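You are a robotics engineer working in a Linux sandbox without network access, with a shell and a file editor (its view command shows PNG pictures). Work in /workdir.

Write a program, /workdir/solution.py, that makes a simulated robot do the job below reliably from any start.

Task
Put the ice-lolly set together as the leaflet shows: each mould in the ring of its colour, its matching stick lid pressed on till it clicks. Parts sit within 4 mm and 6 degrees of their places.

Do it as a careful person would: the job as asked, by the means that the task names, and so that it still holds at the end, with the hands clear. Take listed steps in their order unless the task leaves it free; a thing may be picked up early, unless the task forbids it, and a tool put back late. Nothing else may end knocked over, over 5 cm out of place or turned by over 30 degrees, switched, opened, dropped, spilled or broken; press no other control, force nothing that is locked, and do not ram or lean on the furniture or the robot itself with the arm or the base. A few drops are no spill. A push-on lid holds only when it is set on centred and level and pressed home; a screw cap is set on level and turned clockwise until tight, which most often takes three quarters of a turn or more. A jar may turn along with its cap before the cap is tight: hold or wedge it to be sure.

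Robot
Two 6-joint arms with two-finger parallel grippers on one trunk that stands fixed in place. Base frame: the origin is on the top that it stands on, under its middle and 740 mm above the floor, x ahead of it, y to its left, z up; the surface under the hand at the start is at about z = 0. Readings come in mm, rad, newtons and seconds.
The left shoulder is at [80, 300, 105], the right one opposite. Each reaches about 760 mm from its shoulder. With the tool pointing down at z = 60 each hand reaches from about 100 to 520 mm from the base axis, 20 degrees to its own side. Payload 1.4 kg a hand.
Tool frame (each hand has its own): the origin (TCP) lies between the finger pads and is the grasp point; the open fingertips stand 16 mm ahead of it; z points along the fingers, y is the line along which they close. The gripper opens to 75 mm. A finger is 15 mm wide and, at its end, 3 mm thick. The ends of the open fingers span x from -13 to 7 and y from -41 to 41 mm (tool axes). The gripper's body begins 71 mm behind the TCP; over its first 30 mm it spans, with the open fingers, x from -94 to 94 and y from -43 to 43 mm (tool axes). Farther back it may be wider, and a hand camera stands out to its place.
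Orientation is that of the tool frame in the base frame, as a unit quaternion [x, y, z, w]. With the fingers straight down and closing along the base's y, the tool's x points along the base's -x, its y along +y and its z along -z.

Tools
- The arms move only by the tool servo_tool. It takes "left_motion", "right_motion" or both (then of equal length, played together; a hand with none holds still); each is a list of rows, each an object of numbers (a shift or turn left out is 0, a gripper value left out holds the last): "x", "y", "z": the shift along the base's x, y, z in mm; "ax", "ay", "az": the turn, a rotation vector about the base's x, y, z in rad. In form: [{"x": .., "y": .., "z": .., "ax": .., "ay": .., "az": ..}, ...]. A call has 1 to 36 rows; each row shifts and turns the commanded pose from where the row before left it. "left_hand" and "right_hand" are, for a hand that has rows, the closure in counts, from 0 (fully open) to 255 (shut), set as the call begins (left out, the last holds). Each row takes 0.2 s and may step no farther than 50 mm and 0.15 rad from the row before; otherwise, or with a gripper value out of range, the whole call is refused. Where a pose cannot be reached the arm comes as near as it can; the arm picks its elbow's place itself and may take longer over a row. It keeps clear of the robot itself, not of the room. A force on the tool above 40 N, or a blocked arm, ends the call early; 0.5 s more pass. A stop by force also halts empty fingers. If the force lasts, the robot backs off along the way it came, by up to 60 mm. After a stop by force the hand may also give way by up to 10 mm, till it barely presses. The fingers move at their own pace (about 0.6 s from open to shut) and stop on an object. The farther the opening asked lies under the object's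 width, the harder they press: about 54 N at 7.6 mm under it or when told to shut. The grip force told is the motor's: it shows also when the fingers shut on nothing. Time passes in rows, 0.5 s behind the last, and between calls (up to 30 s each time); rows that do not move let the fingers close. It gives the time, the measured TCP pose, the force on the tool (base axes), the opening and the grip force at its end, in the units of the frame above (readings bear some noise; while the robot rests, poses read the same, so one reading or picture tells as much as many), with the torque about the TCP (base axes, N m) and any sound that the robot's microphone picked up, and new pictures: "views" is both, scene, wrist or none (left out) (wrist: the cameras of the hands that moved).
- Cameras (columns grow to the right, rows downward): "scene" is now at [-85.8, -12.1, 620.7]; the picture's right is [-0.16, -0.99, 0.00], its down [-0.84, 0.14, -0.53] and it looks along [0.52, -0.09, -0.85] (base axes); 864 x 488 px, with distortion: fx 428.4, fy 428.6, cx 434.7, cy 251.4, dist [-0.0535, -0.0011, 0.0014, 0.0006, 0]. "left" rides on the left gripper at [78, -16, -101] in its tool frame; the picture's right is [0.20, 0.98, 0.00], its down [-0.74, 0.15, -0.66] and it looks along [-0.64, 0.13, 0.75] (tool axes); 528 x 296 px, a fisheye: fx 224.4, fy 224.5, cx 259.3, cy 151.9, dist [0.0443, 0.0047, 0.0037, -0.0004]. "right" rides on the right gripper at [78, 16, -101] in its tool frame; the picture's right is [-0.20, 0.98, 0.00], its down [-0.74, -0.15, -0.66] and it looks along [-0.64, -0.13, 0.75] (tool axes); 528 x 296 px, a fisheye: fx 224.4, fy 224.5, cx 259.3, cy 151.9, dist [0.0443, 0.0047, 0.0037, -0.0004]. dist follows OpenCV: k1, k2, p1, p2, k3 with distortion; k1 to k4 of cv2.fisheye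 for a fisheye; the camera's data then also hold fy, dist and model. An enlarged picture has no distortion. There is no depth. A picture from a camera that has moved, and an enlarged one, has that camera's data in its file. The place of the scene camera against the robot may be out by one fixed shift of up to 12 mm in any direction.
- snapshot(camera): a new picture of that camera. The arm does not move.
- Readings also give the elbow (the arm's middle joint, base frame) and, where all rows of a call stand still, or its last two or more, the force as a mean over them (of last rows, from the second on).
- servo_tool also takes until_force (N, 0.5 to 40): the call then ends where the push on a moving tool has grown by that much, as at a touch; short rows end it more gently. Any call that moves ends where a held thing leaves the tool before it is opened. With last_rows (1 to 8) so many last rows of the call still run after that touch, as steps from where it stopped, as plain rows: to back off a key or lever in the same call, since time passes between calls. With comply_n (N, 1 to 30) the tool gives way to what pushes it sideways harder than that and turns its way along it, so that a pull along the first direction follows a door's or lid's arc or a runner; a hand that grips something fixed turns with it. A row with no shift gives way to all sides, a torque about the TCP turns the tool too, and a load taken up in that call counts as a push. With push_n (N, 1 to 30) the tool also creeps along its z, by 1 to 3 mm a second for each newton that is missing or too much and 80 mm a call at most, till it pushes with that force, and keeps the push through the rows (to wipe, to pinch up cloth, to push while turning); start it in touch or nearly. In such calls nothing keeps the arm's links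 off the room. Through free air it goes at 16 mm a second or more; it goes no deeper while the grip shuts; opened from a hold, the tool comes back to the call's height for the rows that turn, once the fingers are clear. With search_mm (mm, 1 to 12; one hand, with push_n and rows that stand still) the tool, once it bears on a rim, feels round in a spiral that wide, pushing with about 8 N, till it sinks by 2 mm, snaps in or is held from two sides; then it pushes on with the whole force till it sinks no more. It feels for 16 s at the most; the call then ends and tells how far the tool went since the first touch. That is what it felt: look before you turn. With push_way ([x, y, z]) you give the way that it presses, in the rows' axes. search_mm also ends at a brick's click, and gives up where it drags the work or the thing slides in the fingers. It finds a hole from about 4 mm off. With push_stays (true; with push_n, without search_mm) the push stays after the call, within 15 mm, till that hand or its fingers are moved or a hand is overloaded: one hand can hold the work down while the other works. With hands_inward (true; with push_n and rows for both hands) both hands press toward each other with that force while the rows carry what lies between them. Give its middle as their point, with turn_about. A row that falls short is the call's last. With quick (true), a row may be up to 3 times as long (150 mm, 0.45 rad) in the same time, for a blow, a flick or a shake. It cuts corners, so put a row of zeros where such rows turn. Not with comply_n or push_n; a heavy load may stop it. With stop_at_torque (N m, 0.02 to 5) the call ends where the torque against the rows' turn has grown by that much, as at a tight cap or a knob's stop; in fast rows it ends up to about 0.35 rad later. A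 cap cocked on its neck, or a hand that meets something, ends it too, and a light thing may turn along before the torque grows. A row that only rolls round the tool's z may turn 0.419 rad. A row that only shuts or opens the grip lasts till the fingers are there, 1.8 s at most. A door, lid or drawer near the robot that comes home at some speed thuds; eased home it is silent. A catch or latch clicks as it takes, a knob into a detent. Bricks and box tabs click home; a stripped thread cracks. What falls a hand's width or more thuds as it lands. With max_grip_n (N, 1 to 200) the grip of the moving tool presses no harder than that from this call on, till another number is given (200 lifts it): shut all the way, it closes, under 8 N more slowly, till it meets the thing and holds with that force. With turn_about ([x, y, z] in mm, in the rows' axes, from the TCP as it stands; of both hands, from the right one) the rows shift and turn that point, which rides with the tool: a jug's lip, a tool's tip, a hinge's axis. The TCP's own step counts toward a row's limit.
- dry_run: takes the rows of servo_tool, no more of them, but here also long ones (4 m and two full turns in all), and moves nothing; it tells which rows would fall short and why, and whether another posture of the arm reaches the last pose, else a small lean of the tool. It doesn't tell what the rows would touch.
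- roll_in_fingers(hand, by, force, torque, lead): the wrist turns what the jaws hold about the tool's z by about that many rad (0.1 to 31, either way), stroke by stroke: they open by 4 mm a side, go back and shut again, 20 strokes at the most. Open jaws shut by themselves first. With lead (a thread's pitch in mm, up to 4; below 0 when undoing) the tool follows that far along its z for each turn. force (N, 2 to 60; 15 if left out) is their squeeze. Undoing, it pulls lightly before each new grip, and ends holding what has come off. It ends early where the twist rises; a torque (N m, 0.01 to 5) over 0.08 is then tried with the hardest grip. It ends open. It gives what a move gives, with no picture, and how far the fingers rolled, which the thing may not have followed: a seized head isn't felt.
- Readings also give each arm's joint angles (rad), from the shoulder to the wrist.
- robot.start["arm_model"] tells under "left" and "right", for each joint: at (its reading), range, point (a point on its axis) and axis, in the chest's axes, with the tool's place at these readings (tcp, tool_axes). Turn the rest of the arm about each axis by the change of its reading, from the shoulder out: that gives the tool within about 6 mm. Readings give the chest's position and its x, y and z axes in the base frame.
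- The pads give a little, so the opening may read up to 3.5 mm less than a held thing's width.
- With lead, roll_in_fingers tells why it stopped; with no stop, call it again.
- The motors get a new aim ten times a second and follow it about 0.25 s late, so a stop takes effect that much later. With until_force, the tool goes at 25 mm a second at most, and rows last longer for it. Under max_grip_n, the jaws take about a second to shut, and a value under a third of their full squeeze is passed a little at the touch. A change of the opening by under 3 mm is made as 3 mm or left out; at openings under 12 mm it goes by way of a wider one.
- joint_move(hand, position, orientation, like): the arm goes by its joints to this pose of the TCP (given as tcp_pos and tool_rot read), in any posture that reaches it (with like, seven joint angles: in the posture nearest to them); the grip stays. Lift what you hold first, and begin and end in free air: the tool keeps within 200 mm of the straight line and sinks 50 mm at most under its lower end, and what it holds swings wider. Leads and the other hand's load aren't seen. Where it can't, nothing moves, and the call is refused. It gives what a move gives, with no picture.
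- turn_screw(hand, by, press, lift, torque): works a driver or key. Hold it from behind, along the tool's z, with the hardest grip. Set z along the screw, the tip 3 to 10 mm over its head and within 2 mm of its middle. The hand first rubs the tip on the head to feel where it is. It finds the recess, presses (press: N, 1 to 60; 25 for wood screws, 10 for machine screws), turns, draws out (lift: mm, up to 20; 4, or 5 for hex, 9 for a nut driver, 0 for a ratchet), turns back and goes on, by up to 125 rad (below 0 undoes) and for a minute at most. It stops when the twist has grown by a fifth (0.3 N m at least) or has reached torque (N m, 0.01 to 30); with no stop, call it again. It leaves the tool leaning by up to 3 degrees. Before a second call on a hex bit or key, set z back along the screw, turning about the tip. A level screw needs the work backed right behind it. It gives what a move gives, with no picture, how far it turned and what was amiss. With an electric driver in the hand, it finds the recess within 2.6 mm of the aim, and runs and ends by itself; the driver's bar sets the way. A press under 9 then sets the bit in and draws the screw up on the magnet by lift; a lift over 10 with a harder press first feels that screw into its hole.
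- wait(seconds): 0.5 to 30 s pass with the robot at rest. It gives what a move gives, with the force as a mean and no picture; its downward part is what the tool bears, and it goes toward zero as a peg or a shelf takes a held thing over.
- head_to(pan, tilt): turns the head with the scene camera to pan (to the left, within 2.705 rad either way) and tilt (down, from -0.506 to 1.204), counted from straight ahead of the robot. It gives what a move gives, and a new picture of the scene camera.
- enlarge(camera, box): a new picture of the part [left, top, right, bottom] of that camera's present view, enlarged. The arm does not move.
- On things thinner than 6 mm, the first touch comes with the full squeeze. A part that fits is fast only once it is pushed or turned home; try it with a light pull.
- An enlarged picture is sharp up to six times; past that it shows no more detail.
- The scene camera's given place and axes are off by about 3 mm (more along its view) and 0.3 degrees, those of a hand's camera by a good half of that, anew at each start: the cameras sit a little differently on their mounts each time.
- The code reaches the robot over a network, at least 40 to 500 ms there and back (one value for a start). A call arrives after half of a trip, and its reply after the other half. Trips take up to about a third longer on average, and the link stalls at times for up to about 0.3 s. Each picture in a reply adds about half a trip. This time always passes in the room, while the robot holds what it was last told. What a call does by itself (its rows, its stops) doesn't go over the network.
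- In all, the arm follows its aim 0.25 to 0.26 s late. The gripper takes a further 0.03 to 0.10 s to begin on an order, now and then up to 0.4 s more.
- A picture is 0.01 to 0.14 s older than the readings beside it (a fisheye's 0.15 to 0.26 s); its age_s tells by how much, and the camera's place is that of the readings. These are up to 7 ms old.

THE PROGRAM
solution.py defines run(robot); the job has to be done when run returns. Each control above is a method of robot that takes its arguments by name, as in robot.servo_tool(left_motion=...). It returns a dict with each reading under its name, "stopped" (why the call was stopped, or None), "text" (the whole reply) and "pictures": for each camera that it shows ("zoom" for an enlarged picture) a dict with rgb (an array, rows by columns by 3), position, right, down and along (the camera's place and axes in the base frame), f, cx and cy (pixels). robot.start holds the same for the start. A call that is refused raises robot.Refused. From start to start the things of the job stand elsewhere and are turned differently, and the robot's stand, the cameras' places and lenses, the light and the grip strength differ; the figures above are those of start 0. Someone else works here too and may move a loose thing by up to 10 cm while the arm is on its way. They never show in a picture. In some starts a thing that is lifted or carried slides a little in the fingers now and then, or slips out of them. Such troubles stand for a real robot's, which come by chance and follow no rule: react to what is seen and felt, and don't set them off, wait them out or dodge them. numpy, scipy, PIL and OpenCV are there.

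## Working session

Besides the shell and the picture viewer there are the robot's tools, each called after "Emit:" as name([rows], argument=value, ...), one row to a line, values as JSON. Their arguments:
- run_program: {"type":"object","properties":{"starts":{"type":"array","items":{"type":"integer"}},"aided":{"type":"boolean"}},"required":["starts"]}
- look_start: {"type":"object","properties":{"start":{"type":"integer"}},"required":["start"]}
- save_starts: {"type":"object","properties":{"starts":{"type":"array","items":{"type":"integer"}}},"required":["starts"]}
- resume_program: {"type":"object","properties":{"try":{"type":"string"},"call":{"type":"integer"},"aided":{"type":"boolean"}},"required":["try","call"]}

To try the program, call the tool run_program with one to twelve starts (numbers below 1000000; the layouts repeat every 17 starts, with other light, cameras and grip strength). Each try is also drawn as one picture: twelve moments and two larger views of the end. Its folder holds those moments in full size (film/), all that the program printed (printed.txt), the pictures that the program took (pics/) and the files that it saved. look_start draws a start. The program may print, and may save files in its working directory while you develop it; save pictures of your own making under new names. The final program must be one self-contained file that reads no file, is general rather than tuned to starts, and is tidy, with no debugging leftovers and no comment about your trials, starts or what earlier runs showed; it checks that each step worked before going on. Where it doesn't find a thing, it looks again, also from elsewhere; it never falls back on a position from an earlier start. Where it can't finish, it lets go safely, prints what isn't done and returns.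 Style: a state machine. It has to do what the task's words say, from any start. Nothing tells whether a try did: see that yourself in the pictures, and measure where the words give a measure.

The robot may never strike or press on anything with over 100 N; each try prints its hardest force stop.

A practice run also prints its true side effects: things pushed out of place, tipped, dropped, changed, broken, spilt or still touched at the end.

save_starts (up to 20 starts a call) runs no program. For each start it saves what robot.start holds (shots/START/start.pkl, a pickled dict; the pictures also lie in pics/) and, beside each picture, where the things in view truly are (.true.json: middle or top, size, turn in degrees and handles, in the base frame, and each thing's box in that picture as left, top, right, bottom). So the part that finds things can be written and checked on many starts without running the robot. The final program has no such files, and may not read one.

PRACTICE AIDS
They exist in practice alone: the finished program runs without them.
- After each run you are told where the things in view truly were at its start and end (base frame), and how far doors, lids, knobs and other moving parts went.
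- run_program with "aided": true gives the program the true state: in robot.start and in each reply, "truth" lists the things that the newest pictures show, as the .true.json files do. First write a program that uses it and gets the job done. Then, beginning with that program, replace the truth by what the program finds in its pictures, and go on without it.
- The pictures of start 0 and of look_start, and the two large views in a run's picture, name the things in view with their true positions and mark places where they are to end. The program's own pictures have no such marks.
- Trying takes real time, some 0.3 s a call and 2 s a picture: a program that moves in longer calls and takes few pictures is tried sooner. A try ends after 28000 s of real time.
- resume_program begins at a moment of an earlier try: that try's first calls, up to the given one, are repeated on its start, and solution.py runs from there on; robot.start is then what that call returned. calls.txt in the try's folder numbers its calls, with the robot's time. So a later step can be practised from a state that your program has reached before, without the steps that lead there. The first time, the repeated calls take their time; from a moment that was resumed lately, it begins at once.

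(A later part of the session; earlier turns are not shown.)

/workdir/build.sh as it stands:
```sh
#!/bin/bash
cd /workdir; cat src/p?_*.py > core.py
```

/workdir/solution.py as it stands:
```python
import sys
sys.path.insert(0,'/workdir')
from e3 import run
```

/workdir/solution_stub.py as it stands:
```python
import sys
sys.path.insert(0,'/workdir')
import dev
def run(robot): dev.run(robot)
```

```bash
cd /workdir && cat src/p7_job.py
```

```text
# ---------------------------------------------------------------------------
# The job
# ---------------------------------------------------------------------------

# The leaflet's steps, each a kind of part and the colours that it may take in any order.
STEPS = [("plate", (None,))] + [(kind, row) for kind in ("mould", "lid") for row in (COLOURS[:3], COLOURS[3:])]
PARTS = [(kind, colour) for kind, colours in STEPS for colour in colours]
RACKS = (("mould rack", 1), ("lid rack", -1))
PRESS_FORCES = (7, 13, 18, 24, 30)
HEAD = {"pan": -0.12, "tilt": 0.97}
HEAD_ASIDE = ({"pan": -0.9, "tilt": 1.05}, {"pan": 0.75, "tilt": 1.05})
IN_HAND = (4, 4, 4, 0.15, 0.15, 0.15)
LEVEL = (4, 4, 2, 0.004, 0.004, 0.02)
STILL = (4, 4, 2, 0.004, 0.004, 0.06)
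IN_RING = (0.7, 0.7, 1.0, 0.2, 0.2, 0.02)
RING_DEPTH = 44.0       # how far under its mouth a seated mould passes through its ring
MOST_TROUBLES, MOST_LOOKS, MOST_CARRIES = 30, 14, 9


def carried(tool, old, new, round_part):
    """The tool pose that follows a part from one pose to another; a round part's turn about its axis is left out."""
    turn = turn_from_to(old[:3, 2], new[:3, 2]) if round_part else rotvec(new @ inv(old))
    return shifted(turned(tool, turn, old[:3, 3]), new[:3, 3] - old[:3, 3])


def extent(members, margin):
    """Points that bound the members with a margin."""
    corners = np.vstack([points for _, shape, T in members for points in shape.corners(T, 8)])
    return np.vstack([corners + margin * way for way in np.vstack([np.eye(3), -np.eye(3)])])


class Job:
    """The state machine. Each state is a method that returns the next one."""

    def __init__(self, robot):
        self.robot = robot
        self.arms = [Arm(robot, hand) for hand in HANDS]
        self.things = [Thing("robot", HERE)]
        self.planner = Planner(self.arms, self.things)
        self.white = self.lens = None
        self.level = HERE
        self.part = self.seat = self.arm = self.take = self.put = self.hold = None
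        self.to_seat = False
        self.had_plate = False      # the plate has been seated on the stand
        self.clicked = set()        # the colours whose lids have clicked home
        self.way_back = []          # tool poses that lead the working hand back into free space
        self.visited = []           # postures from which a hand has looked since the last carry
        self.unseen = NOTHING       # places where a missing part may still be
        self.troubles = self.searches = self.retries = 0
        self.carries = dict.fromkeys(PARTS, 0)

    def run(self, state):
        while state:
            try:
                state = state()
            except Exception as trouble:
                print(f"{state.__name__}: {trouble}")
                self.troubles += 1
                beyond = self.troubles - MOST_TROUBLES
                state = self.recover if beyond < 0 else self.give_up if beyond < 3 else self.report

    # What is known

    def known(self, kind, colour=None):
        return next((thing for thing in self.things if (thing.kind, thing.colour) == (kind, colour)), None)

    def note(self, thing):
        if thing:
            self.things[:] = [other for other in self.things if other.name != thing.name] + [thing]

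    def seat_of(self, kind, colour):
        plate = self.known("plate")
        plate_T = plate.T if kind != "plate" and plate and plate.seated else self.known("stand").T @ pose(PLATE_TOP * EZ)
        return plate_T if kind == "plate" else plate_T @ pose((*RINGS[colour], MOULD_TOP - PLATE_TOP))

    def in_ring(self, part):
        """Whether a mould, open or closed, is in its ring, upright or not."""
        plate = self.known("plate")
        return (bool(plate) and plate.seated and (part.kind == "mould" or part.colour in self.clicked)
                and alike(part.T, self.seat_of("mould", part.colour), 25, 0.45))

    def set_before(self, last):
        """The members of the set as it will stand up to the end of that part's step, without the part."""
        count = 1 + next(k for k, (kind, colours) in enumerate(STEPS) if kind == last.kind and last.colour in colours)
        return members_of([Thing(kind, self.seat_of(kind, colour), colour) for kind, colours in STEPS[:count]
                           for colour in colours if (kind, colour) != (last.kind, last.colour)])

    def undone(self):
        return [name for name in PARTS if not (self.known(*name) and self.known(*name).seated)]

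    def loose(self):
        """The parts that are still to be seated and have not been given up, in the leaflet's order."""
        return [self.known(*name) for name in self.undone() if self.known(*name) and self.carries[name] < MOST_CARRIES]

    def next_step(self):
        undone = self.undone()
        ready = [part for part in self.loose()
                 if {"plate": None, "mould": PARTS[0], "lid": ("mould", part.colour)}[part.kind] not in undone]
        steps = ([part for part in ready if part.kind == kind and part.colour in colours] for kind, colours in STEPS)
        return next(filter(None, steps), [])

    # Moving and looking

    def go(self, arm, q, margin=25.0):
        holding = arm is self.arm and self.hold is not None
        load = apply(self.hold, self.part.skin()) if holding else NOTHING
        arm.sweep(self.planner.space(arm, self.part if holding else None).travel(q, load, margin))
        if holding:
            self.part.T = arm.tool() @ self.hold

    def park(self, keep=None):
        for arm in self.arms:
            if arm is not keep and norm(arm.target - PARK) > 0.2:
                self.go(arm, PARK)

    def look_toward(self, points):
        """Takes a hand to a new posture from which it sees the most of the points. Tells which hand and which points."""
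        choices = []
        for arm in self.arms:
            q, sizes = self.planner.space(arm).lookouts(points, 30.0)
            novelty = np.min([np.ones(len(q))] + [norm(arm.camera(q)[:, :3, 3] - eye) / 150 for eye in self.visited], 0)
            choices += zip(sizes.sum(1) * novelty, [arm] * len(q), q, sizes > 0)
        _, arm, q, seen = max(choices, key=lambda choice: choice[0], default=(0, None, None, [False]))
        if not np.any(seen):
            return None, seen
        self.park(keep=arm)
        self.go(arm, q, 30.0)
        self.visited.append(arm.camera()[:3, 3])
        return arm, seen

    def hidden_places(self):
        """Points just over the table that the scene camera does not see well."""
        points = np.array(list(product(np.arange(20, 780, 40), np.arange(-780, 640, 40), [28.0])))
        obstacles = Obstacles(members_of(self.things) + [member for arm in self.arms for member in arm.members()])
        points = points[obstacles.clearance(points[:, None], 0.0, 12.0) >= 12]
        lines = np.moveaxis(np.linspace(points, self.planner.eye, 50)[1:-12], 0, 1)
        return points[(obstacles.clearance(lines, 0.0, 10.0) < 10) | ~self.lens.shows(self.lens.project(points), 10)]

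    def scene_view(self, picture):
        return View(picture, self.white, self.level @ camera_pose(picture))

    def scene_close_up(self, points):
        pixels = self.lens.project(points)
        half = np.clip((np.ptp(pixels, axis=0) / (16, 9)).max() * np.array([8, 4.5]), (96, 54), self.lens.size / 2)
        middle = np.clip((pixels.min(0) + pixels.max(0)) / 2, half, self.lens.size - half)
        box = [int(n) for n in np.r_[middle - half, middle + half]]
        return self.scene_view(self.robot.enlarge(camera="scene", box=box)["pictures"]["zoom"])

    def mosaic(self):
        width, height = self.lens.size
        tile = np.array([304, 171])
        corners = product(np.linspace(0, width - tile[0], 3), np.linspace(0, height - tile[1], 3))
        boxes = [[int(n) for n in (*corner, *(corner + tile))] for corner in corners]
        return self.scene_view(stitch([self.robot.enlarge(camera="scene", box=box)["pictures"]["zoom"] for box in boxes]))

    def assess(self, thing, view, slack, reach=12.0):
        """The pose at which the view shows a thing that is expected nearby, and how well (0 if not at all)."""
        others, floor = [other for other in self.things if other is not thing], -np.inf
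        if thing.colour in self.clicked:
            thing = Thing("closed mould", thing.T, thing.colour)
            others = [other for other in others if other.colour != thing.colour]
        plate = self.known("plate")
        if thing.shape and plate and plate.seated and np.all(np.abs(apply(inv(plate.T), thing.middle())[:2]) < (110, 70)):
            floor = PLATE_TOP       # the steel below mirrors the part
        fit = fit_thing(thing, view, slack, reach, others, floor, -RING_DEPTH * (slack is IN_RING))
        if fit.count < max(30, 0.3 * np.sum(fit.gap > -3)) or fit.share < 0.18:
            return fit.T, 0.0
        if not thing.shape:
            return fit.T, fit.share
        sight = Sight(view, self.things, halo=int(3 * view.focal[0] / norm(thing.middle() - view.T[:3, 3])))
        shown, missing = sight.agreement(Thing(thing.kind, fit.T), view.mask(thing.colour))
        return fit.T, (missing < 0.3 * shown) * (shown - 2 * missing) * (0.3 + 0.7 * fit.share)

    def measured(self, thing, view, slack, reach=12.0):
        T, merit = self.assess(thing, view, slack, reach)
        return T if merit > 0 else None

    def likeliest(self, thing, view, trials):
        """The best of several fits, each given as a pose to begin from, its slack, its reach and its weight."""
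        before, results = thing.T, []
        for thing.T, slack, reach, weight in trials:
            T, merit = self.assess(thing, view, slack, reach)
            results.append((weight * merit, T))
        thing.T = before
        merit, T = max(results, key=lambda result: result[0])
        return T if merit > 0 else None

    def presumed(self, thing, view):
        """The pose of a thing that could not be measured, if the view does not speak against it."""
        if not Sight(view, self.things, halo=10).confirms(thing):
            raise Trouble(f"the {thing.name} is not where it was")
        return thing.T

    def locate(self, thing, view, slack, within=np.inf):
        T = self.measured(thing, view, slack)
        return T if T is not None and apart(T, thing.T)[0] < within else self.presumed(thing, view)

    def ring_in(self, view):
        """The present part's seat, as the view shows the plate."""
        plate = self.known("plate")
        return self.locate(plate, view, LEVEL) @ inv(plate.T) @ self.seat

    def judge(self, part, view):
        """Measures a part in a view of the scene camera and notes if it is seated. Tells if it was made out."""
        plate, stand, upright = self.known("plate"), self.known("stand"), self.in_ring(part)
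        if upright:
            T = self.measured(plate, view, LEVEL)
            plate.T = plate.T if T is None else pose(T[:3, 3] * (1, 1, 0) + PLATE_TOP * EZ, yaw_of(T) * EZ)
            part.T = self.seat_of(part.kind, part.colour)
        T = self.measured(part, view, IN_RING, 21) if upright else self.measured(part, view, NEARBY)
        if T is None:
            return False
        if part is plate:
            part.seated = bool(stand) and np.all(np.less(apart(self.seat_of("plate", None), T), (3.5, 0.035)))
            self.had_plate |= part.seated
        else:
            part.seated = upright and alike(part.T, T, 4.0, rad(4.5))
        part.T, part.sure = part.T if upright and part.seated else T, True
        self.join(part)
        return True

    def join(self, part):
        """Keeps a lid that has clicked home and its mould together."""
        if part.colour in self.clicked:
            for kind, seated in (("lid", part.seated), ("mould", self.in_ring(part))):
                other = self.known(kind, part.colour) or Thing(kind, part.T, part.colour)
                other.T, other.seated = part.T, seated
                self.note(other)

    def find_missing(self, view):
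        """Finds the things that are not known, and returns the parts among them."""
        before = list(self.things)
        if not self.known("plate"):
            self.note(find_plate(view))
        plate = self.known("plate")
        if plate and plate not in before and abs(plate.T[2, 3] - PLATE_TOP) < 5 and plate.T[2, 2] > 0.998:
            plate.seated = self.had_plate
            if plate.seated:
                self.note(Thing("stand", flat_pose(*plate.T[:2, 3], 0, yaw_of(plate.T))))
        if not self.known("stand"):
            self.note(find_stand(view))
        sight = Sight(view, self.things)
        for colour in COLOURS:
            kinds = KINDS[:1] if colour in self.clicked else KINDS
            for part in sight.find_parts(colour, [kind for kind in kinds if not self.known(kind, colour)]):
                self.note(part)
                self.join(part)
        return [thing for thing in self.things if thing not in before and thing.shape]

    def take_stock(self, view):
        """Forgets what the view contradicts and finds what is missing."""
        certain = [find_leaflet(view), find_basket(view), *(find_rack(view, *rack) for rack in RACKS), self.holding() and self.part]
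        for thing in certain:
            self.note(thing)
        sight = Sight(view, self.things)
        self.things[:] = [thing for thing in self.things if thing in certain or sight.confirms(thing)]
        for colour in self.clicked:
            if not all(self.known(kind, colour) for kind in KINDS):
                self.things[:] = [thing for thing in self.things if thing.colour != colour]
        if self.part in self.things and not (self.part.sure or self.holding() or self.judge(self.part, view)):
            self.things.remove(self.part)
        for part in self.find_missing(view):
            if self.in_ring(part):
                self.judge(part, view)

    def holding(self):
        return self.hold is not None and self.fingers_stopped()

    def fingers_stopped(self):
        """Whether the fingers have stopped at about the part's width. Its edges sink into the pads."""
        return self.arm.gap > 0.85 * self.take.width - 2.5

    def measure_hold(self, also=(), must=True):
        """Finds how the part lies in the hand, where it may have slid, and returns the view."""
        arm, part = self.arm, self.part
        if not self.holding():
            raise Trouble(f"the {part.name} is no longer in the hand")
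        part.T = arm.tool() @ self.hold
        view = arm.look_closely(extent(part.placed() + list(also), 10))
        T = self.likeliest(part, view, [(arm.tool() @ spin(1, turn) @ self.hold, IN_HAND, reach, weight) for turn, reach, weight
                                        in ((0, 8, 1.15), (0, 21, 1), (0.3, 21, 1), (-0.3, 21, 1))])
        if T is not None:
            part.T, self.hold = T, inv(arm.tool()) @ T
        elif must:
            raise Trouble(f"the {part.name} cannot be made out in the hand")
        return view
< truncated lines 289-332 >
...e
                           for colour, shape, T in thing.placed() if colour in COLOURS])
        for arm in self.arms:
            self.park(keep=arm)
            own = points[np.argsort(norm(points - ARM_BASE[arm.hand] - 300 * EX))[:6 if arm.hand == "left" else 12]]
            while not arm.calibrated():
                margin = 30 + arm.doubt
                q, seen = self.planner.space(arm).lookouts(own, margin)
                novelty = np.min([norm((q - old) * (1.5, 1.5, 1.5, 1, 1, 0.6)) for old in arm.postures or [PARK]], 0)
                arm.postures.append(q[np.argmax(np.minimum(seen.sum(1), 5) * np.minimum(novelty, 1.5 if arm.postures else 0.1))])
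                self.go(arm, arm.postures[-1], margin)
                miss = arm.learn(arm.look(), self.things, arm.doubt)
                if miss is not None:
                    arm.doubt = np.clip(max(1.5 * miss, 0.6 * arm.doubt), 7, 32)
        return self.check

    def check(self):
        """Makes sure with the scene camera that everything is where it is believed to be."""
        self.park()
        sight = Sight(self.scene_view(self.robot.snapshot(camera="scene")["pictures"]["scene"]), self.things)
        return self.choose if all(sight.confirms(thing) for thing in self.things if thing.sure) else self.survey

    def survey(self):
        self.park()
        self.take_stock(self.mosaic())
        return self.choose

    def search(self):
        """Looks for missing things, first with the head turned aside, then with the hands' cameras."""
        self.searches += 1
        if self.searches <= len(HEAD_ASIDE):
            self.park()
            self.robot.head_to(**HEAD_ASIDE[self.searches - 1])
            view = self.mosaic()
            self.robot.head_to(**HEAD)
            self.unseen = self.hidden_places()
            self.unseen = self.unseen[~(view.shows(view.project(self.unseen), 30) & (self.unseen[:, 0] > 200)
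                                        & ~self.lens.shows(self.lens.project(self.unseen), 10))]
        else:
            arm, seen = self.look_toward(self.unseen)
            if not arm:
                self.searches = MOST_LOOKS
                return self.survey
            view, self.unseen = arm.look(), self.unseen[~seen]
        self.find_missing(view)
        return self.choose

    def inspect(self):
        """Has a hand's camera look at a part that the scene camera has not made out."""
        part = self.part
        arm, _ = self.look_toward(apply(part.T, part.skin(30.0)))
        if not arm or len(self.visited) > 3 + self.searches:
            part.sure = True
            return self.choose
        arm.learn(arm.look(), self.things, 7.0)
        view = arm.look_closely(extent(part.placed(), 35))
        self.things.remove(part)
        self.find_missing(view)
        return self.choose

    def choose(self):
        """Decides what to do next: find, inspect, clear away or seat a part."""
        if self.hold is not None:
            return self.carry if self.to_seat and self.known("stand") and self.part in self.next_step() else self.unload
        if not all(arm.calibrated() for arm in self.arms):
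            return self.calibrate
        if self.known("stand") and all(self.known(*name) for name in PARTS):
            self.searches = 0
        elif self.searches < MOST_LOOKS:
            return self.search
        step = self.next_step() if self.known("stand") else []
        if not step:
            return self.finish
        for part in self.loose():
            if not part.sure and (part in step or self.crowds_set(part)):
                self.part = part
                return self.inspect
        for part in self.loose():
            if self.crowds_set(part) and not part.cleared and part is not step[0] and not self.in_ring(part):
                part.cleared, built = True, self.set_before(part)
                if self.crowds_set(part, 5) or self.planner.pick_risk(part, built) > self.planner.pick_risk(part) + 2 * REGRIP_RISK:
                    if self.adopt(part, lambda seat: self.planner.aside(part, seat, built) or self.planner.extricate(part, DEAD_END_RISK)):
                        return self.reach
        for part in step:
            if self.adopt(part, lambda seat: self.planner.to_seat(part, seat, DEAD_END_RISK)):
                return self.reach
        for part, other in product(step, self.loose()):
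            if other is not part and other.shape and norm(other.middle() - part.middle()) < 160:
                room = [(None, Round([(150, 150), (0, 150)]), pose(part.middle() * (1, 1, 0)))]
                if self.adopt(other, lambda seat: self.planner.aside(other, seat, room + self.set_before(other))):
                    return self.reach
        for part in step:
            if self.adopt(part, lambda seat: self.planner.to_seat(part, seat, WORST_RISK)):
                return self.reach
        self.carries[step[0].kind, step[0].colour] += MOST_CARRIES / 3
        step[0].sure = not step[0].shape
        raise Trouble(f"no way to take the {step[0].name}")

    def crowds_set(self, part, distance=130.0):
        base = self.known("stand").placed()[:1]
        return part.shape and Obstacles(base).clearance(part.middle()[None] * (1, 1, 0) + 8 * EZ, 0.0, distance) < distance

    def adopt(self, part, plan):
        """Makes a carry of a part the present one, if there is one."""
        seat = self.seat_of(part.kind, part.colour)
        move = plan(seat)
        if move:
            self.part, self.seat, self.take, self.put, self.arm = part, seat, move.take, move.put, move.take.arm
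            self.to_seat, self.retries, self.visited = bool(move.put) and move.put.part_T is seat, 0, []
            self.carries[part.kind, part.colour] += 1
        return move

    def reach(self):
        """Brings the open hand before the part and looks at it closely."""
        arm, part, take = self.arm, self.part, self.take
        self.park(keep=arm)
        arm.set_fingers(take.opening())
        self.go(arm, arm.solve(shifted(take.tool, take.empty[-1]))[0])
        arm.settle(5.0)
        arm.learn(arm.look(), self.things, 7.0)
        view = arm.look_closely(extent(part.placed(), 14))
        part.sure = part.seated = part.cleared = False
        T = self.likeliest(part, view, [(part.T, LEANING, 21, 1)] if self.in_ring(part) else
                           [(part.T, STILL, 12, 1.15), (part.T, NEARBY, 12, 1)])
        part.T = self.presumed(part, view) if T is None else T
        take.tool = carried(take.tool, take.part_T, part.T, part.shape)
        if not take.is_free():
            part.sure = True
            return self.choose
        return self.approach

    def approach(self):
        """Moves the fingers in round or over the part."""
        arm, take = self.arm, self.take
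        self.way_back = [shifted(take.tool, shift) for shift in take.empty]
        self.planner.failed.append(take.tool)
        if arm.glide(*self.way_back[::-1], take.tool, touch=12):
            raise Trouble(f"the hand met something on its way to the {self.part.name}")
        arm.settle()
        return self.roll if take.stroke else self.grasp

    def roll(self):
        """Rolls the part out of its tight place under one finger. It has to be found again afterwards."""
        take = self.take
        self.things.remove(self.part)
        self.arm.glide(*[shifted(take.tool, shift) for shift in take.stroke], step=3.0)
        self.way_back = []
        self.arm.glide(*[shifted(take.tool, take.stroke[-1] + shift) for shift in take.loaded])
        return self.survey

    def grasp(self):
        """Takes the part and lifts it, unless it only has to be stood upright in its ring."""
        arm, part, take = self.arm, self.part, self.take
        arm.set_fingers(0)
        if not self.fingers_stopped() or arm.gap > take.width + 3.5:
            raise Trouble(f"the fingers closed to {arm.gap} mm on the {part.name}")
        arm.opening, arm.clicks, self.hold, self.way_back = take.width, 0, inv(take.tool) @ part.T, []
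        if not self.put:
            self.hold = squared(self.hold)
        if self.to_seat and self.in_ring(part):
            self.put, self.way_back = take, [shifted(take.tool, shift) for shift in take.loaded]
            return self.seat_mould
        arm.glide(*[shifted(take.tool, shift) for shift in take.loaded])
        self.measure_hold(must=False)
        self.planner.failed.pop()
        return self.carry

    def carry(self):
        """Takes the part to where it is to be put down, as it now lies in the hand."""
        arm, part = self.arm, self.part
        if self.to_seat:
            self.seat = self.put.part_T = self.seat_of(part.kind, part.colour)
        put = self.put and self.planner.stance_for(arm, part, self.hold, self.take.width, self.put.part_T, WORST_RISK)
        if not put:
            return self.unload
        self.put, planned = put, self.hold
        self.go(arm, arm.solve(shifted(put.tool, put.loaded[-1]))[0])
        self.measure_hold(must=self.to_seat)
        if not alike(self.hold, planned, 5, 0.1):
            return self.carry
        self.way_back = [shifted(put.tool, shift) for shift in put.loaded]
        if not self.to_seat:
            return self.lay_down
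        return {"plate": self.seat_plate, "mould": self.seat_mould, "lid": self.seat_lid}[part.kind]

    def unload(self):
        """Finds a place where the part in the hand can be laid down."""
        self.to_seat, self.put = False, self.planner.set_down(self.arm, self.part, self.hold, self.take.width, self.seat)
        return self.carry if self.put else self.let_go

    def lay_down(self):
        arm, put = self.arm, self.put
        arm.learn(arm.look(), self.things, 7.0)
        tool = carried(put.tool, put.tool @ self.hold, put.part_T, self.part.shape)
        arm.settle()
        arm.glide(*[shifted(tool, shift) for shift in put.loaded[::-1]], shifted(tool, 0.5 * EZ), touch=7)
        if apart(arm.tool(), tool)[0] > 12:
            raise Trouble(f"the {self.part.name} met something on its way down")
        return self.release

    def seat_plate(self):
        """Lines the plate up with the pins as the scene camera sees both, and lowers it."""
        plate, target = self.part, self.seat
        holes = PIN_X * np.outer((-1, 1), EX)
        for _ in range(5):
            self.hover(target, 25)
            seen = self.locate(plate, self.scene_close_up(extent(plate.placed(), 10)), (5, 5, 0.3, 0.002, 0.002, 0.03))
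            target = plate.T @ inv(seen) @ self.seat
            if norm((apply(seen, holes) - apply(self.seat, holes))[:, :2]).max() < 1.5:
                break
        self.lower(target, 1, 4.3, step=4, touch=14)
        self.measure_hold()
        if not alike(plate.T, target, 6, 0.05):
            raise Trouble("the plate did not go down over the pins")
        return self.release

    def seat_mould(self):
        """Lines the mould up with its ring as the hand's camera sees both, and lowers it without pushing.

        Should its shoulder catch on the ring, it slides home once it is let go.
        """
        mould = self.part
        if not self.in_ring(mould):
            self.hover(self.seat, 54)
        target = self.ring_in(self.measure_hold([m for m in self.known("plate").placed() if m[0] == mould.colour]))
        self.hover(target, np.clip(mould.T[2, 3] - target[2, 3] + 5, 5, 47))
        self.lower(target, 2, 16, touch=7)
        return self.release

    def seat_lid(self):
        """Lines the lid up with its mould as the hand's camera sees both, and sets it in."""
        mould = self.known("mould", self.part.colour)
        self.hover(mould.T, 32 if self.retries == 1 else 60)
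        target = self.locate(mould, self.measure_hold(mould.placed()), LEVEL, within=8)
        self.hover(target, 13)
        self.lower(target, 0, 4.3, step=3, touch=14)
        return self.press

    def press(self):
        """Presses the lid straight down, harder and harder, until it clicks."""
        arm, lid = self.arm, self.part
        for before, force in zip((0,) + PRESS_FORCES, PRESS_FORCES):
            arm.push(lid.T[:3, 3], before, force)
            if arm.clicks or arm.force[2] > 28:
                break
        arm.push(lid.T[:3, 3], force, 0)
        if not arm.clicks:
            raise Trouble(f"the {lid.name} did not click")
        return self.release

    def release(self):
        arm, part = self.arm, self.part
        if arm.clicks and part.kind == "lid":
            self.clicked.add(part.colour)
        tool = arm.tool(arm.target)
        part.T = self.seat if self.to_seat else self.put.part_T
        self.hold, self.way_back = None, [shifted(tool, shift) for shift in self.put.empty]
        arm.set_fingers(self.put.opening())
        arm.glide(*self.way_back)
        self.way_back = []
        return self.verify

    def verify(self):
        """Measures with the scene camera where the part has come to rest."""
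        self.park()
        return self.check if self.judge(self.part, self.scene_close_up(extent(self.part.placed(), 15))) else self.survey

    def recover(self):
        """Backs away. A part that is still in the hand gets two more tries and is then laid down."""
        if self.hold is not None and not self.holding():
            self.things.remove(self.part)
            self.hold = None
        for arm in self.arms:
            arm.retreat()
        if self.holding() and self.part.kind == "lid" and (self.arm.clicks or self.part.colour in self.clicked):
            return self.release
        way_back, self.way_back = self.way_back, []
        if way_back:
            if not self.holding():
                self.arm.set_fingers(self.take.opening())
            self.arm.glide(*way_back)
        if not self.holding():
            return self.survey
        self.retries += 1
        return self.check if self.retries <= 2 else self.unload if self.retries <= 4 else self.let_go

    def let_go(self):
        """Lowers the part in the hand straight down until it rests on something, and leaves it there."""
        arm, tool = self.arm, self.arm.tool()
        drop = apply(tool @ self.hold, self.part.skin())[:, 2].min()
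        drops = [d for d in np.linspace(0, drop, 30) if along(arm, tool, [-d * EZ])[1].min() > 0]
        arm.glide(shifted(tool, -max(drops, default=0.0) * EZ), touch=5)
        self.things.remove(self.part)
        self.hold = None
        arm.set_fingers(arm.gap + SPARE_OPENING)
        arm.glide(tool)
        return self.survey if self.troubles < MOST_TROUBLES else self.finish

    def give_up(self):
        return self.let_go if self.holding() else self.finish

    def finish(self):
        self.park()
        return self.report

    def report(self):
        for kind, colour in self.undone():
            print(f"not done: the {Thing(kind, HERE, colour).name} is not in its place")
        return None


def run(robot):
    job = Job(robot)
    job.run(job.begin)
```

```bash
cd /workdir && ./build.sh && cp solution_stub.py solution.py && cat dev.py && cat lt.sh && sed -n 285,335p src/p7_job.py
```

```text
"""Development wrapper: logs calls, states and fits to files in the run's folder."""
import sys, pickle, time, traceback, json, glob, os, copyreg
sys.path.insert(0,'/workdir')
import core
from core import *
from dv import overlay, undump
np.set_printoptions(precision=1,suppress=True,linewidth=200)
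cv2.setNumThreads(1)
LOG=open('log.txt','w'); TRACK=open('track.txt','w')
def log(*a): print(*a,file=LOG,flush=True)
class Proxy:
    def __init__(s,robot,n=0): s.r=robot; s.start=robot.start; s.Refused=robot.Refused; s.n=n; s.truth={}; s.note(robot.start); s.t=0
    def note(s,rep):
        t=rep.get('truth') or []
        for o in (t['things'] if isinstance(t,dict) else t):
            old=s.truth.get(o['name']); s.truth[o['name']]=o
            if old and 'shirt' not in o['name'] and norm(np.subtract(o['centre'],old['centre']))>6 and not (JOB and JOB.part and tname(JOB.part)==o['name'] and JOB.hold is not None): log('  MOVED',o['name'],old['centre'],'->',o['centre'],'t',o.get('tilt'),'call',s.n)
    def __getattr__(s,name):
        f=getattr(s.r,name)
        def call(**k):
            s.n+=1; rep=f(**k); s.note(rep)
            if name=='enlarge' and k['camera'] in HANDS:
                a=JOB.arms[HANDS.index(k['camera'])]; d=rep['pictures']['zoom']['position']-(forward(a.hand,a.q)@a.mount)[:3,3]
                if norm(d)>0.6: log('   #drift',d)
            if name=='servo_tool':
                s.t=rep['time']
                extra=[l for l in rep['text'].split('\n') if l and not l.startswith(('left_','right_','time','chest','head','truth')) and 'allow a turn' not in l and 'so far' not in l and l!=rep['stopped']]
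                h='left' if 'left_motion' in k else 'right'; a=JOB.arms[HANDS.index(h)]
                q=joints_from_reading(h,rep[h+'_joint angles']); T=forward(h,q); qc=inverse(h,a.aim)[0]
                opts={x:v for x,v in k.items() if not x.endswith('motion')}
                who=sys._getframe(3).f_code.co_name; G=stepped(a.aim,-a.lead)
                print(json.dumps([h,who,JOB.hold is not None,a.q.tolist(),qc.tolist(),q.tolist(),rep[h+'_ft_force'],rep[h+'_torque']]),file=TRACK,flush=True)
                log(f"   #{s.n} t{rep['time']} {h[0]} {who} {len(k[h+'_motion'])} {opts or ''} off",T[:3,3]-G[:3,3],f"{np.degrees(apart(T,G)[1]):.1f}d F",rep[h+'_ft_force'],'gap',rep[h+'_finger_gap'],*(['T',rep[h+'_torque'],[(o['centre'],o['tilt']) for n,o in s.truth.items() if n.startswith(JOB.part.colour)]] if who=='push' else []),*(['**',rep['stopped'],extra] if extra or rep['stopped'] else []))
            return rep
        return call
JOB=None; FITS=[0]
def tname(t): return {'plate':'white rack plate','stand':'steel lolly stand'}.get(t.kind) or f"{t.colour} {'lolly mould' if t.kind=='mould' else 'stick lid'}"
def brief(t): return f"{t.name} {t.middle()} t{np.degrees(np.arccos(np.clip(t.T[2,2],-1,1))):.0f}{'' if t.sure else ' unsure'}"
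_assess=Job.assess; CASES=open('cases.pkl','wb')
_fit=core.fit_thing
def fit_thing_kept(*a,**k):
    f=_fit(*a,**k); fit_thing_kept.last=(a[0],f); return f
core.fit_thing=fit_thing_kept
def assess(self,thing,view,slack,reach=12.0):
    T,merit=_assess(self,thing,view,slack,reach); shown,f=fit_thing_kept.last
    k=1
    while sys._getframe(k).f_code.co_name in('measured','locate','ring_in'): k+=1
    who=sys._getframe(k).f_code.co_name; o=self.robot.truth.get(tname(thing))
    pickle.dump(dict(call=self.robot.n,who=who,T=view.T,white=self.white if view.size[0]>600 else self.arm.white,thing=(thing.kind,thing.T,thing.colour),slack=slack,reach=reach,clicked=set(self.clicked),
        things=[(t.kind,t.T,t.colour,t.seated) for t in self.things if t is not thing],truth=o,tool=self.arm.tool()),CASES); CASES.flush()
    if who=='likeliest':
        fr=sys._getframe(k); trials=fr.f_locals['trials']; HOLDS_.append((merit*trials[len(HOLDS_)][3],thing.T,shown,f))
        if len(HOLDS_)<len(trials): return T,merit
        j=int(np.argmax([h[0] for h in HOLDS_])); m,_,shown,f=HOLDS_[j]; before=HOLDS_[0][1]; who=sys._getframe(k+1).f_code.co_name+f'[{j}]'; HOLDS_.clear()
    else: m,before=merit,thing.T
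    FITS[0]+=1; n=FITS[0]
    turn=angle_between(f.T[:3,2],before[:3,2]) if thing.shape else apart(f.T,before)[1]
    tr=f"| vs truth {(thing.middle(f.T)+(11*EZ if thing.kind=='plate' else 0))-o['centre']} t{o['tilt']}" if o else ''
    log(f"  fit{n} {who} {thing.name} at",f.T[:3,3],f"t{np.degrees(np.arccos(min(1,f.T[2,2]))):.1f} moved",f.T[:3,3]-before[:3,3],f"{np.degrees(turn):.1f}d n={f.count} share={f.share:.2f}{'' if m else ' REJECTED'}",tr)
    cv2.imwrite(f'fit{n:03d}.jpg',overlay(view,[(s,T) for c,s,T in shown.placed(f.T) if c in HUES]),[1,80])
    return T,merit
Job.assess=assess; HOLDS_=[]
_conf=Sight.confirms
def confirms(self,thing):
    r=_conf(self,thing)
    if not r:
        FITS[0]+=1; log(f'  fit{FITS[0]} NOT CONFIRMED',brief(thing),self.agreement(thing,self.view.mask(thing.colour)) if thing.shape else '')
        cv2.imwrite(f'fit{FITS[0]:03d}.jpg',overlay(self.view,[(s,T) for c,s,T in thing.placed()]),[1,80])
    return r
Sight.confirms=confirms
_fp=Sight.find_parts
def find_parts(self,colour,kinds):
    r=_fp(self,colour,kinds)
    if JOB.robot.n>15:
        for p in r: log('  found',brief(p))
    return r
Sight.find_parts=find_parts
_learn=Arm.learn
def learn(self,view,things,doubt):
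    n=len(self.marks); m=_learn(self,view,things,doubt); FITS[0]+=1
    e=self.error
    log(f"  fit{FITS[0]} learn {self.hand} doubt {doubt:.0f} miss {m or -1:.1f} marks +{len(self.marks)-n} q",self.q,'err',np.degrees(e[:6]),e[6:9])
    cv2.imwrite(f'fit{FITS[0]:03d}.jpg',overlay(view,[(s,T) for t in things for c,s,T in t.placed() if c in COLOURS and apply(inv(view.T),T[:3,3])[2]>60],2),[1,70])
    return m
Arm.learn=learn
RISK=[0]; _adopt=Job.adopt
def adopt(self,part,plan):
    m=_adopt(self,part,plan)
    if m: RISK[0]=m.risk
    return m
Job.adopt=adopt
def slim(cls,drop):
    def make(o): return (object.__new__,(cls,),{k:v for k,v in vars(o).items() if k not in drop})
    return make
class Pk(pickle.Pickler):
    dispatch_table={**copyreg.dispatch_table,View:slim(View,('image','hsv','masks','edges')),Planner:slim(Planner,('grips',))}
    def persistent_id(s,o): return 'robot' if isinstance(o,Proxy) else None
def dump(job,f): Pk(open(f,'wb')).dump(job)
def wrap_state(name):
    f=getattr(Job,name)
    def g(self):
        t=time.process_time(); log(f"> {name} {self.part.name if self.part and name not in ('choose','check','survey') else ''} call {self.robot.n}")
        if name in SAVE_AT: dump(self,f'state_{self.robot.n}_{name}.pkl')
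        try: r=f(self)
        except Exception as e: log('!!',name,repr(e)); dump(self,f'trouble_{self.robot.n}.pkl'); raise
        if name=='choose' and r and r.__name__=='reach':
            take,put=self.take,self.put; G=inv(take.part_T)@take.tool
            log(f"  PLAN {brief(self.part)} {take.arm.hand} w{take.width:.0f} lean {np.degrees(np.arctan2(np.hypot(G[0,2],G[1,2]),-G[2,2]))*np.sign(-G[2,0]):.0f} r{RISK[0]:.1f} to",
                *(['SEAT'] if self.to_seat else [put.part_T[:3,3],f"t{np.degrees(np.arccos(min(1,put.part_T[2,2]))):.0f}"] if put else ['ROLL' if take.stroke else 'PINCH']),'ways at',G[:3,3],'z',take.tool[:3,2].round(2).tolist(),*[np.round(w).astype(int).tolist() for w in (take.empty,take.loaded)+((put.loaded,put.empty) if put else ())],f'cpu {time.process_time()-t:.1f}')
            COUNT['carries']+=1
        if name=='verify': log('  VERIFIED' if self.part.seated else '  rests',brief(self.part))
        if STOP and STOP(self,name): return None
        return r
    g.__name__=name; setattr(Job,name,g)
SAVE_AT=('choose','seat_lid','press','recover','seat_plate'); STOP=None; COUNT={'carries':0}
STATES=[n for n in 'begin check survey calibrate inspect search choose reach grasp carry lay_down seat_plate seat_mould seat_lid press release verify recover unload let_go finish give_up roll approach'.split() if hasattr(Job,n)]
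for n in STATES: wrap_state(n)
def run(robot,resume=None,state=None):
    global JOB
    t=time.time()
    if resume:
        _,n,name=os.path.basename(resume)[:-4].split('_',2); P=Proxy(robot,int(n)); JOB=undump('/workdir/runs/'+resume,P)
        JOB.planner.grips=Planner(JOB.arms,JOB.things).grips
        for a in JOB.arms:
            if not hasattr(a,'postures'): a.postures,a.doubt=[a.q]*12,7.
        for thing in JOB.things: thing.shape=SHAPES.get(thing.kind); thing.members=Thing(thing.kind,thing.T,thing.colour).members
    else: P=Proxy(robot); JOB=Job(P); name='begin'
    import builtins
    core.print=lambda *a: log('PRINT',*a)
    try: JOB.run(getattr(JOB,state or name))
    except Exception: log(traceback.format_exc()); print(traceback.format_exc()[-500:])
    print(f'calls {P.n} undone {len(JOB.undone())} carries {COUNT["carries"]} troubles {JOB.troubles} real {time.time()-t:.0f}s cpu {time.process_time():.0f}s')
#!/bin/bash
# lt.sh run start [width]: plans, troubles and results only (plain successes folded)
python3 - $@ <<'P'
import sys,re
L=[l.rstrip() for l in open(f'/workdir/runs/{sys.argv[1]}_start{sys.argv[2]}/log.txt')]
w=int(sys.argv[3]) if len(sys.argv)>3 else 130; call=0; out=[]
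for l in L:
    m=re.match(r'> \w+ .*call (\d+)',l)
    if m: call=m.group(1)
    if re.search(r'PLAN|MOVED|^!!|VERIFIED|  rests|NOT CONF|found|Traceback|Error|^> (search|unload|give_up|let_go|inspect|roll)',l):
        l=re.sub(r' ways .*','',l).replace('np.float64',''); l=re.sub(r'(\d)\.\d*',r'\1',l); l=re.sub(r'\[ +','[',l); l=re.sub(r' +',' ',l).replace("Trouble(","").strip()
        if 'VERIFIED' in l and out and 'PLAN' in out[-1]:
            out[-1]='ok '+' '.join(out[-1].split()[2:4]); continue
        out.append(f'{call} {l}'[:w])
s='\n'.join(out); print(re.sub(r'(?m)^(ok .*)\n(?=ok )',r'\1; ',s))
P
            part.T, self.hold = T, inv(arm.tool()) @ T
        elif must:
            raise Trouble(f"the {part.name} cannot be made out in the hand")
        return view

    def bring(self, T, height, **options):
        """Moves the held part to that height over a pose. Tells if it touched something."""
        tool = self.arm.tool(self.arm.target)
        touched = self.arm.glide(carried(tool, tool @ self.hold, shifted(T, height * EZ), self.part.shape), **options)
        self.part.T = self.arm.tool() @ self.hold
        return touched

    def hover(self, T, height):
        self.bring(T, height)
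        self.arm.settle()
        self.part.T = self.arm.tool() @ self.hold

    def lower(self, T, height, leeway, **options):
        """Lowers the held part to that height over a pose and makes sure that it has not landed on something."""
        self.bring(T, height, **options)
        short = self.part.T[:3, 3] - T[:3, 3] - height * EZ
        if short[2] > leeway or norm(short[:2]) > 8:
            raise Trouble(f"the {self.part.name} did not go down into its place")

    # States

    def begin(self):
        """Raises the arms out of the scene camera's sight, sets that camera true and finds everything."""
        for arm in self.arms:
            raised = arm.q - (0, 0.35, 0, 0, 0, 0)
            arm.sweep([raised, np.r_[PARK[0], raised[1:]], PARK])
        picture = self.robot.head_to(**HEAD)["pictures"]["scene"]
        self.white = white_of(picture["rgb"])
        self.lens = self.scene_view(picture)
        view = self.mosaic()
        told = view.T
        view.T = levelling(view, list(filter(None, (find_rack(view, *rack) for rack in RACKS)))) @ view.T
        view.T = centring(view) @ view.T
        self.level = view.T @ inv(told)
        self.lens.T = self.level @ self.lens.T
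        self.planner.eye = view.T[:3, 3]
        self.note(find_table(view))
        self.take_stock(view)
        return self.calibrate

    def calibrate(self):
        """Shows each hand's camera the things on its side of the table from several postures."""
        points = np.array([apply(T, shape.height.max() * EZ) for thing in self.things if thing.sure
                           for colour, shape, T in thing.placed() if colour in COLOURS])
        for arm in self.arms:
            self.park(keep=arm)
```

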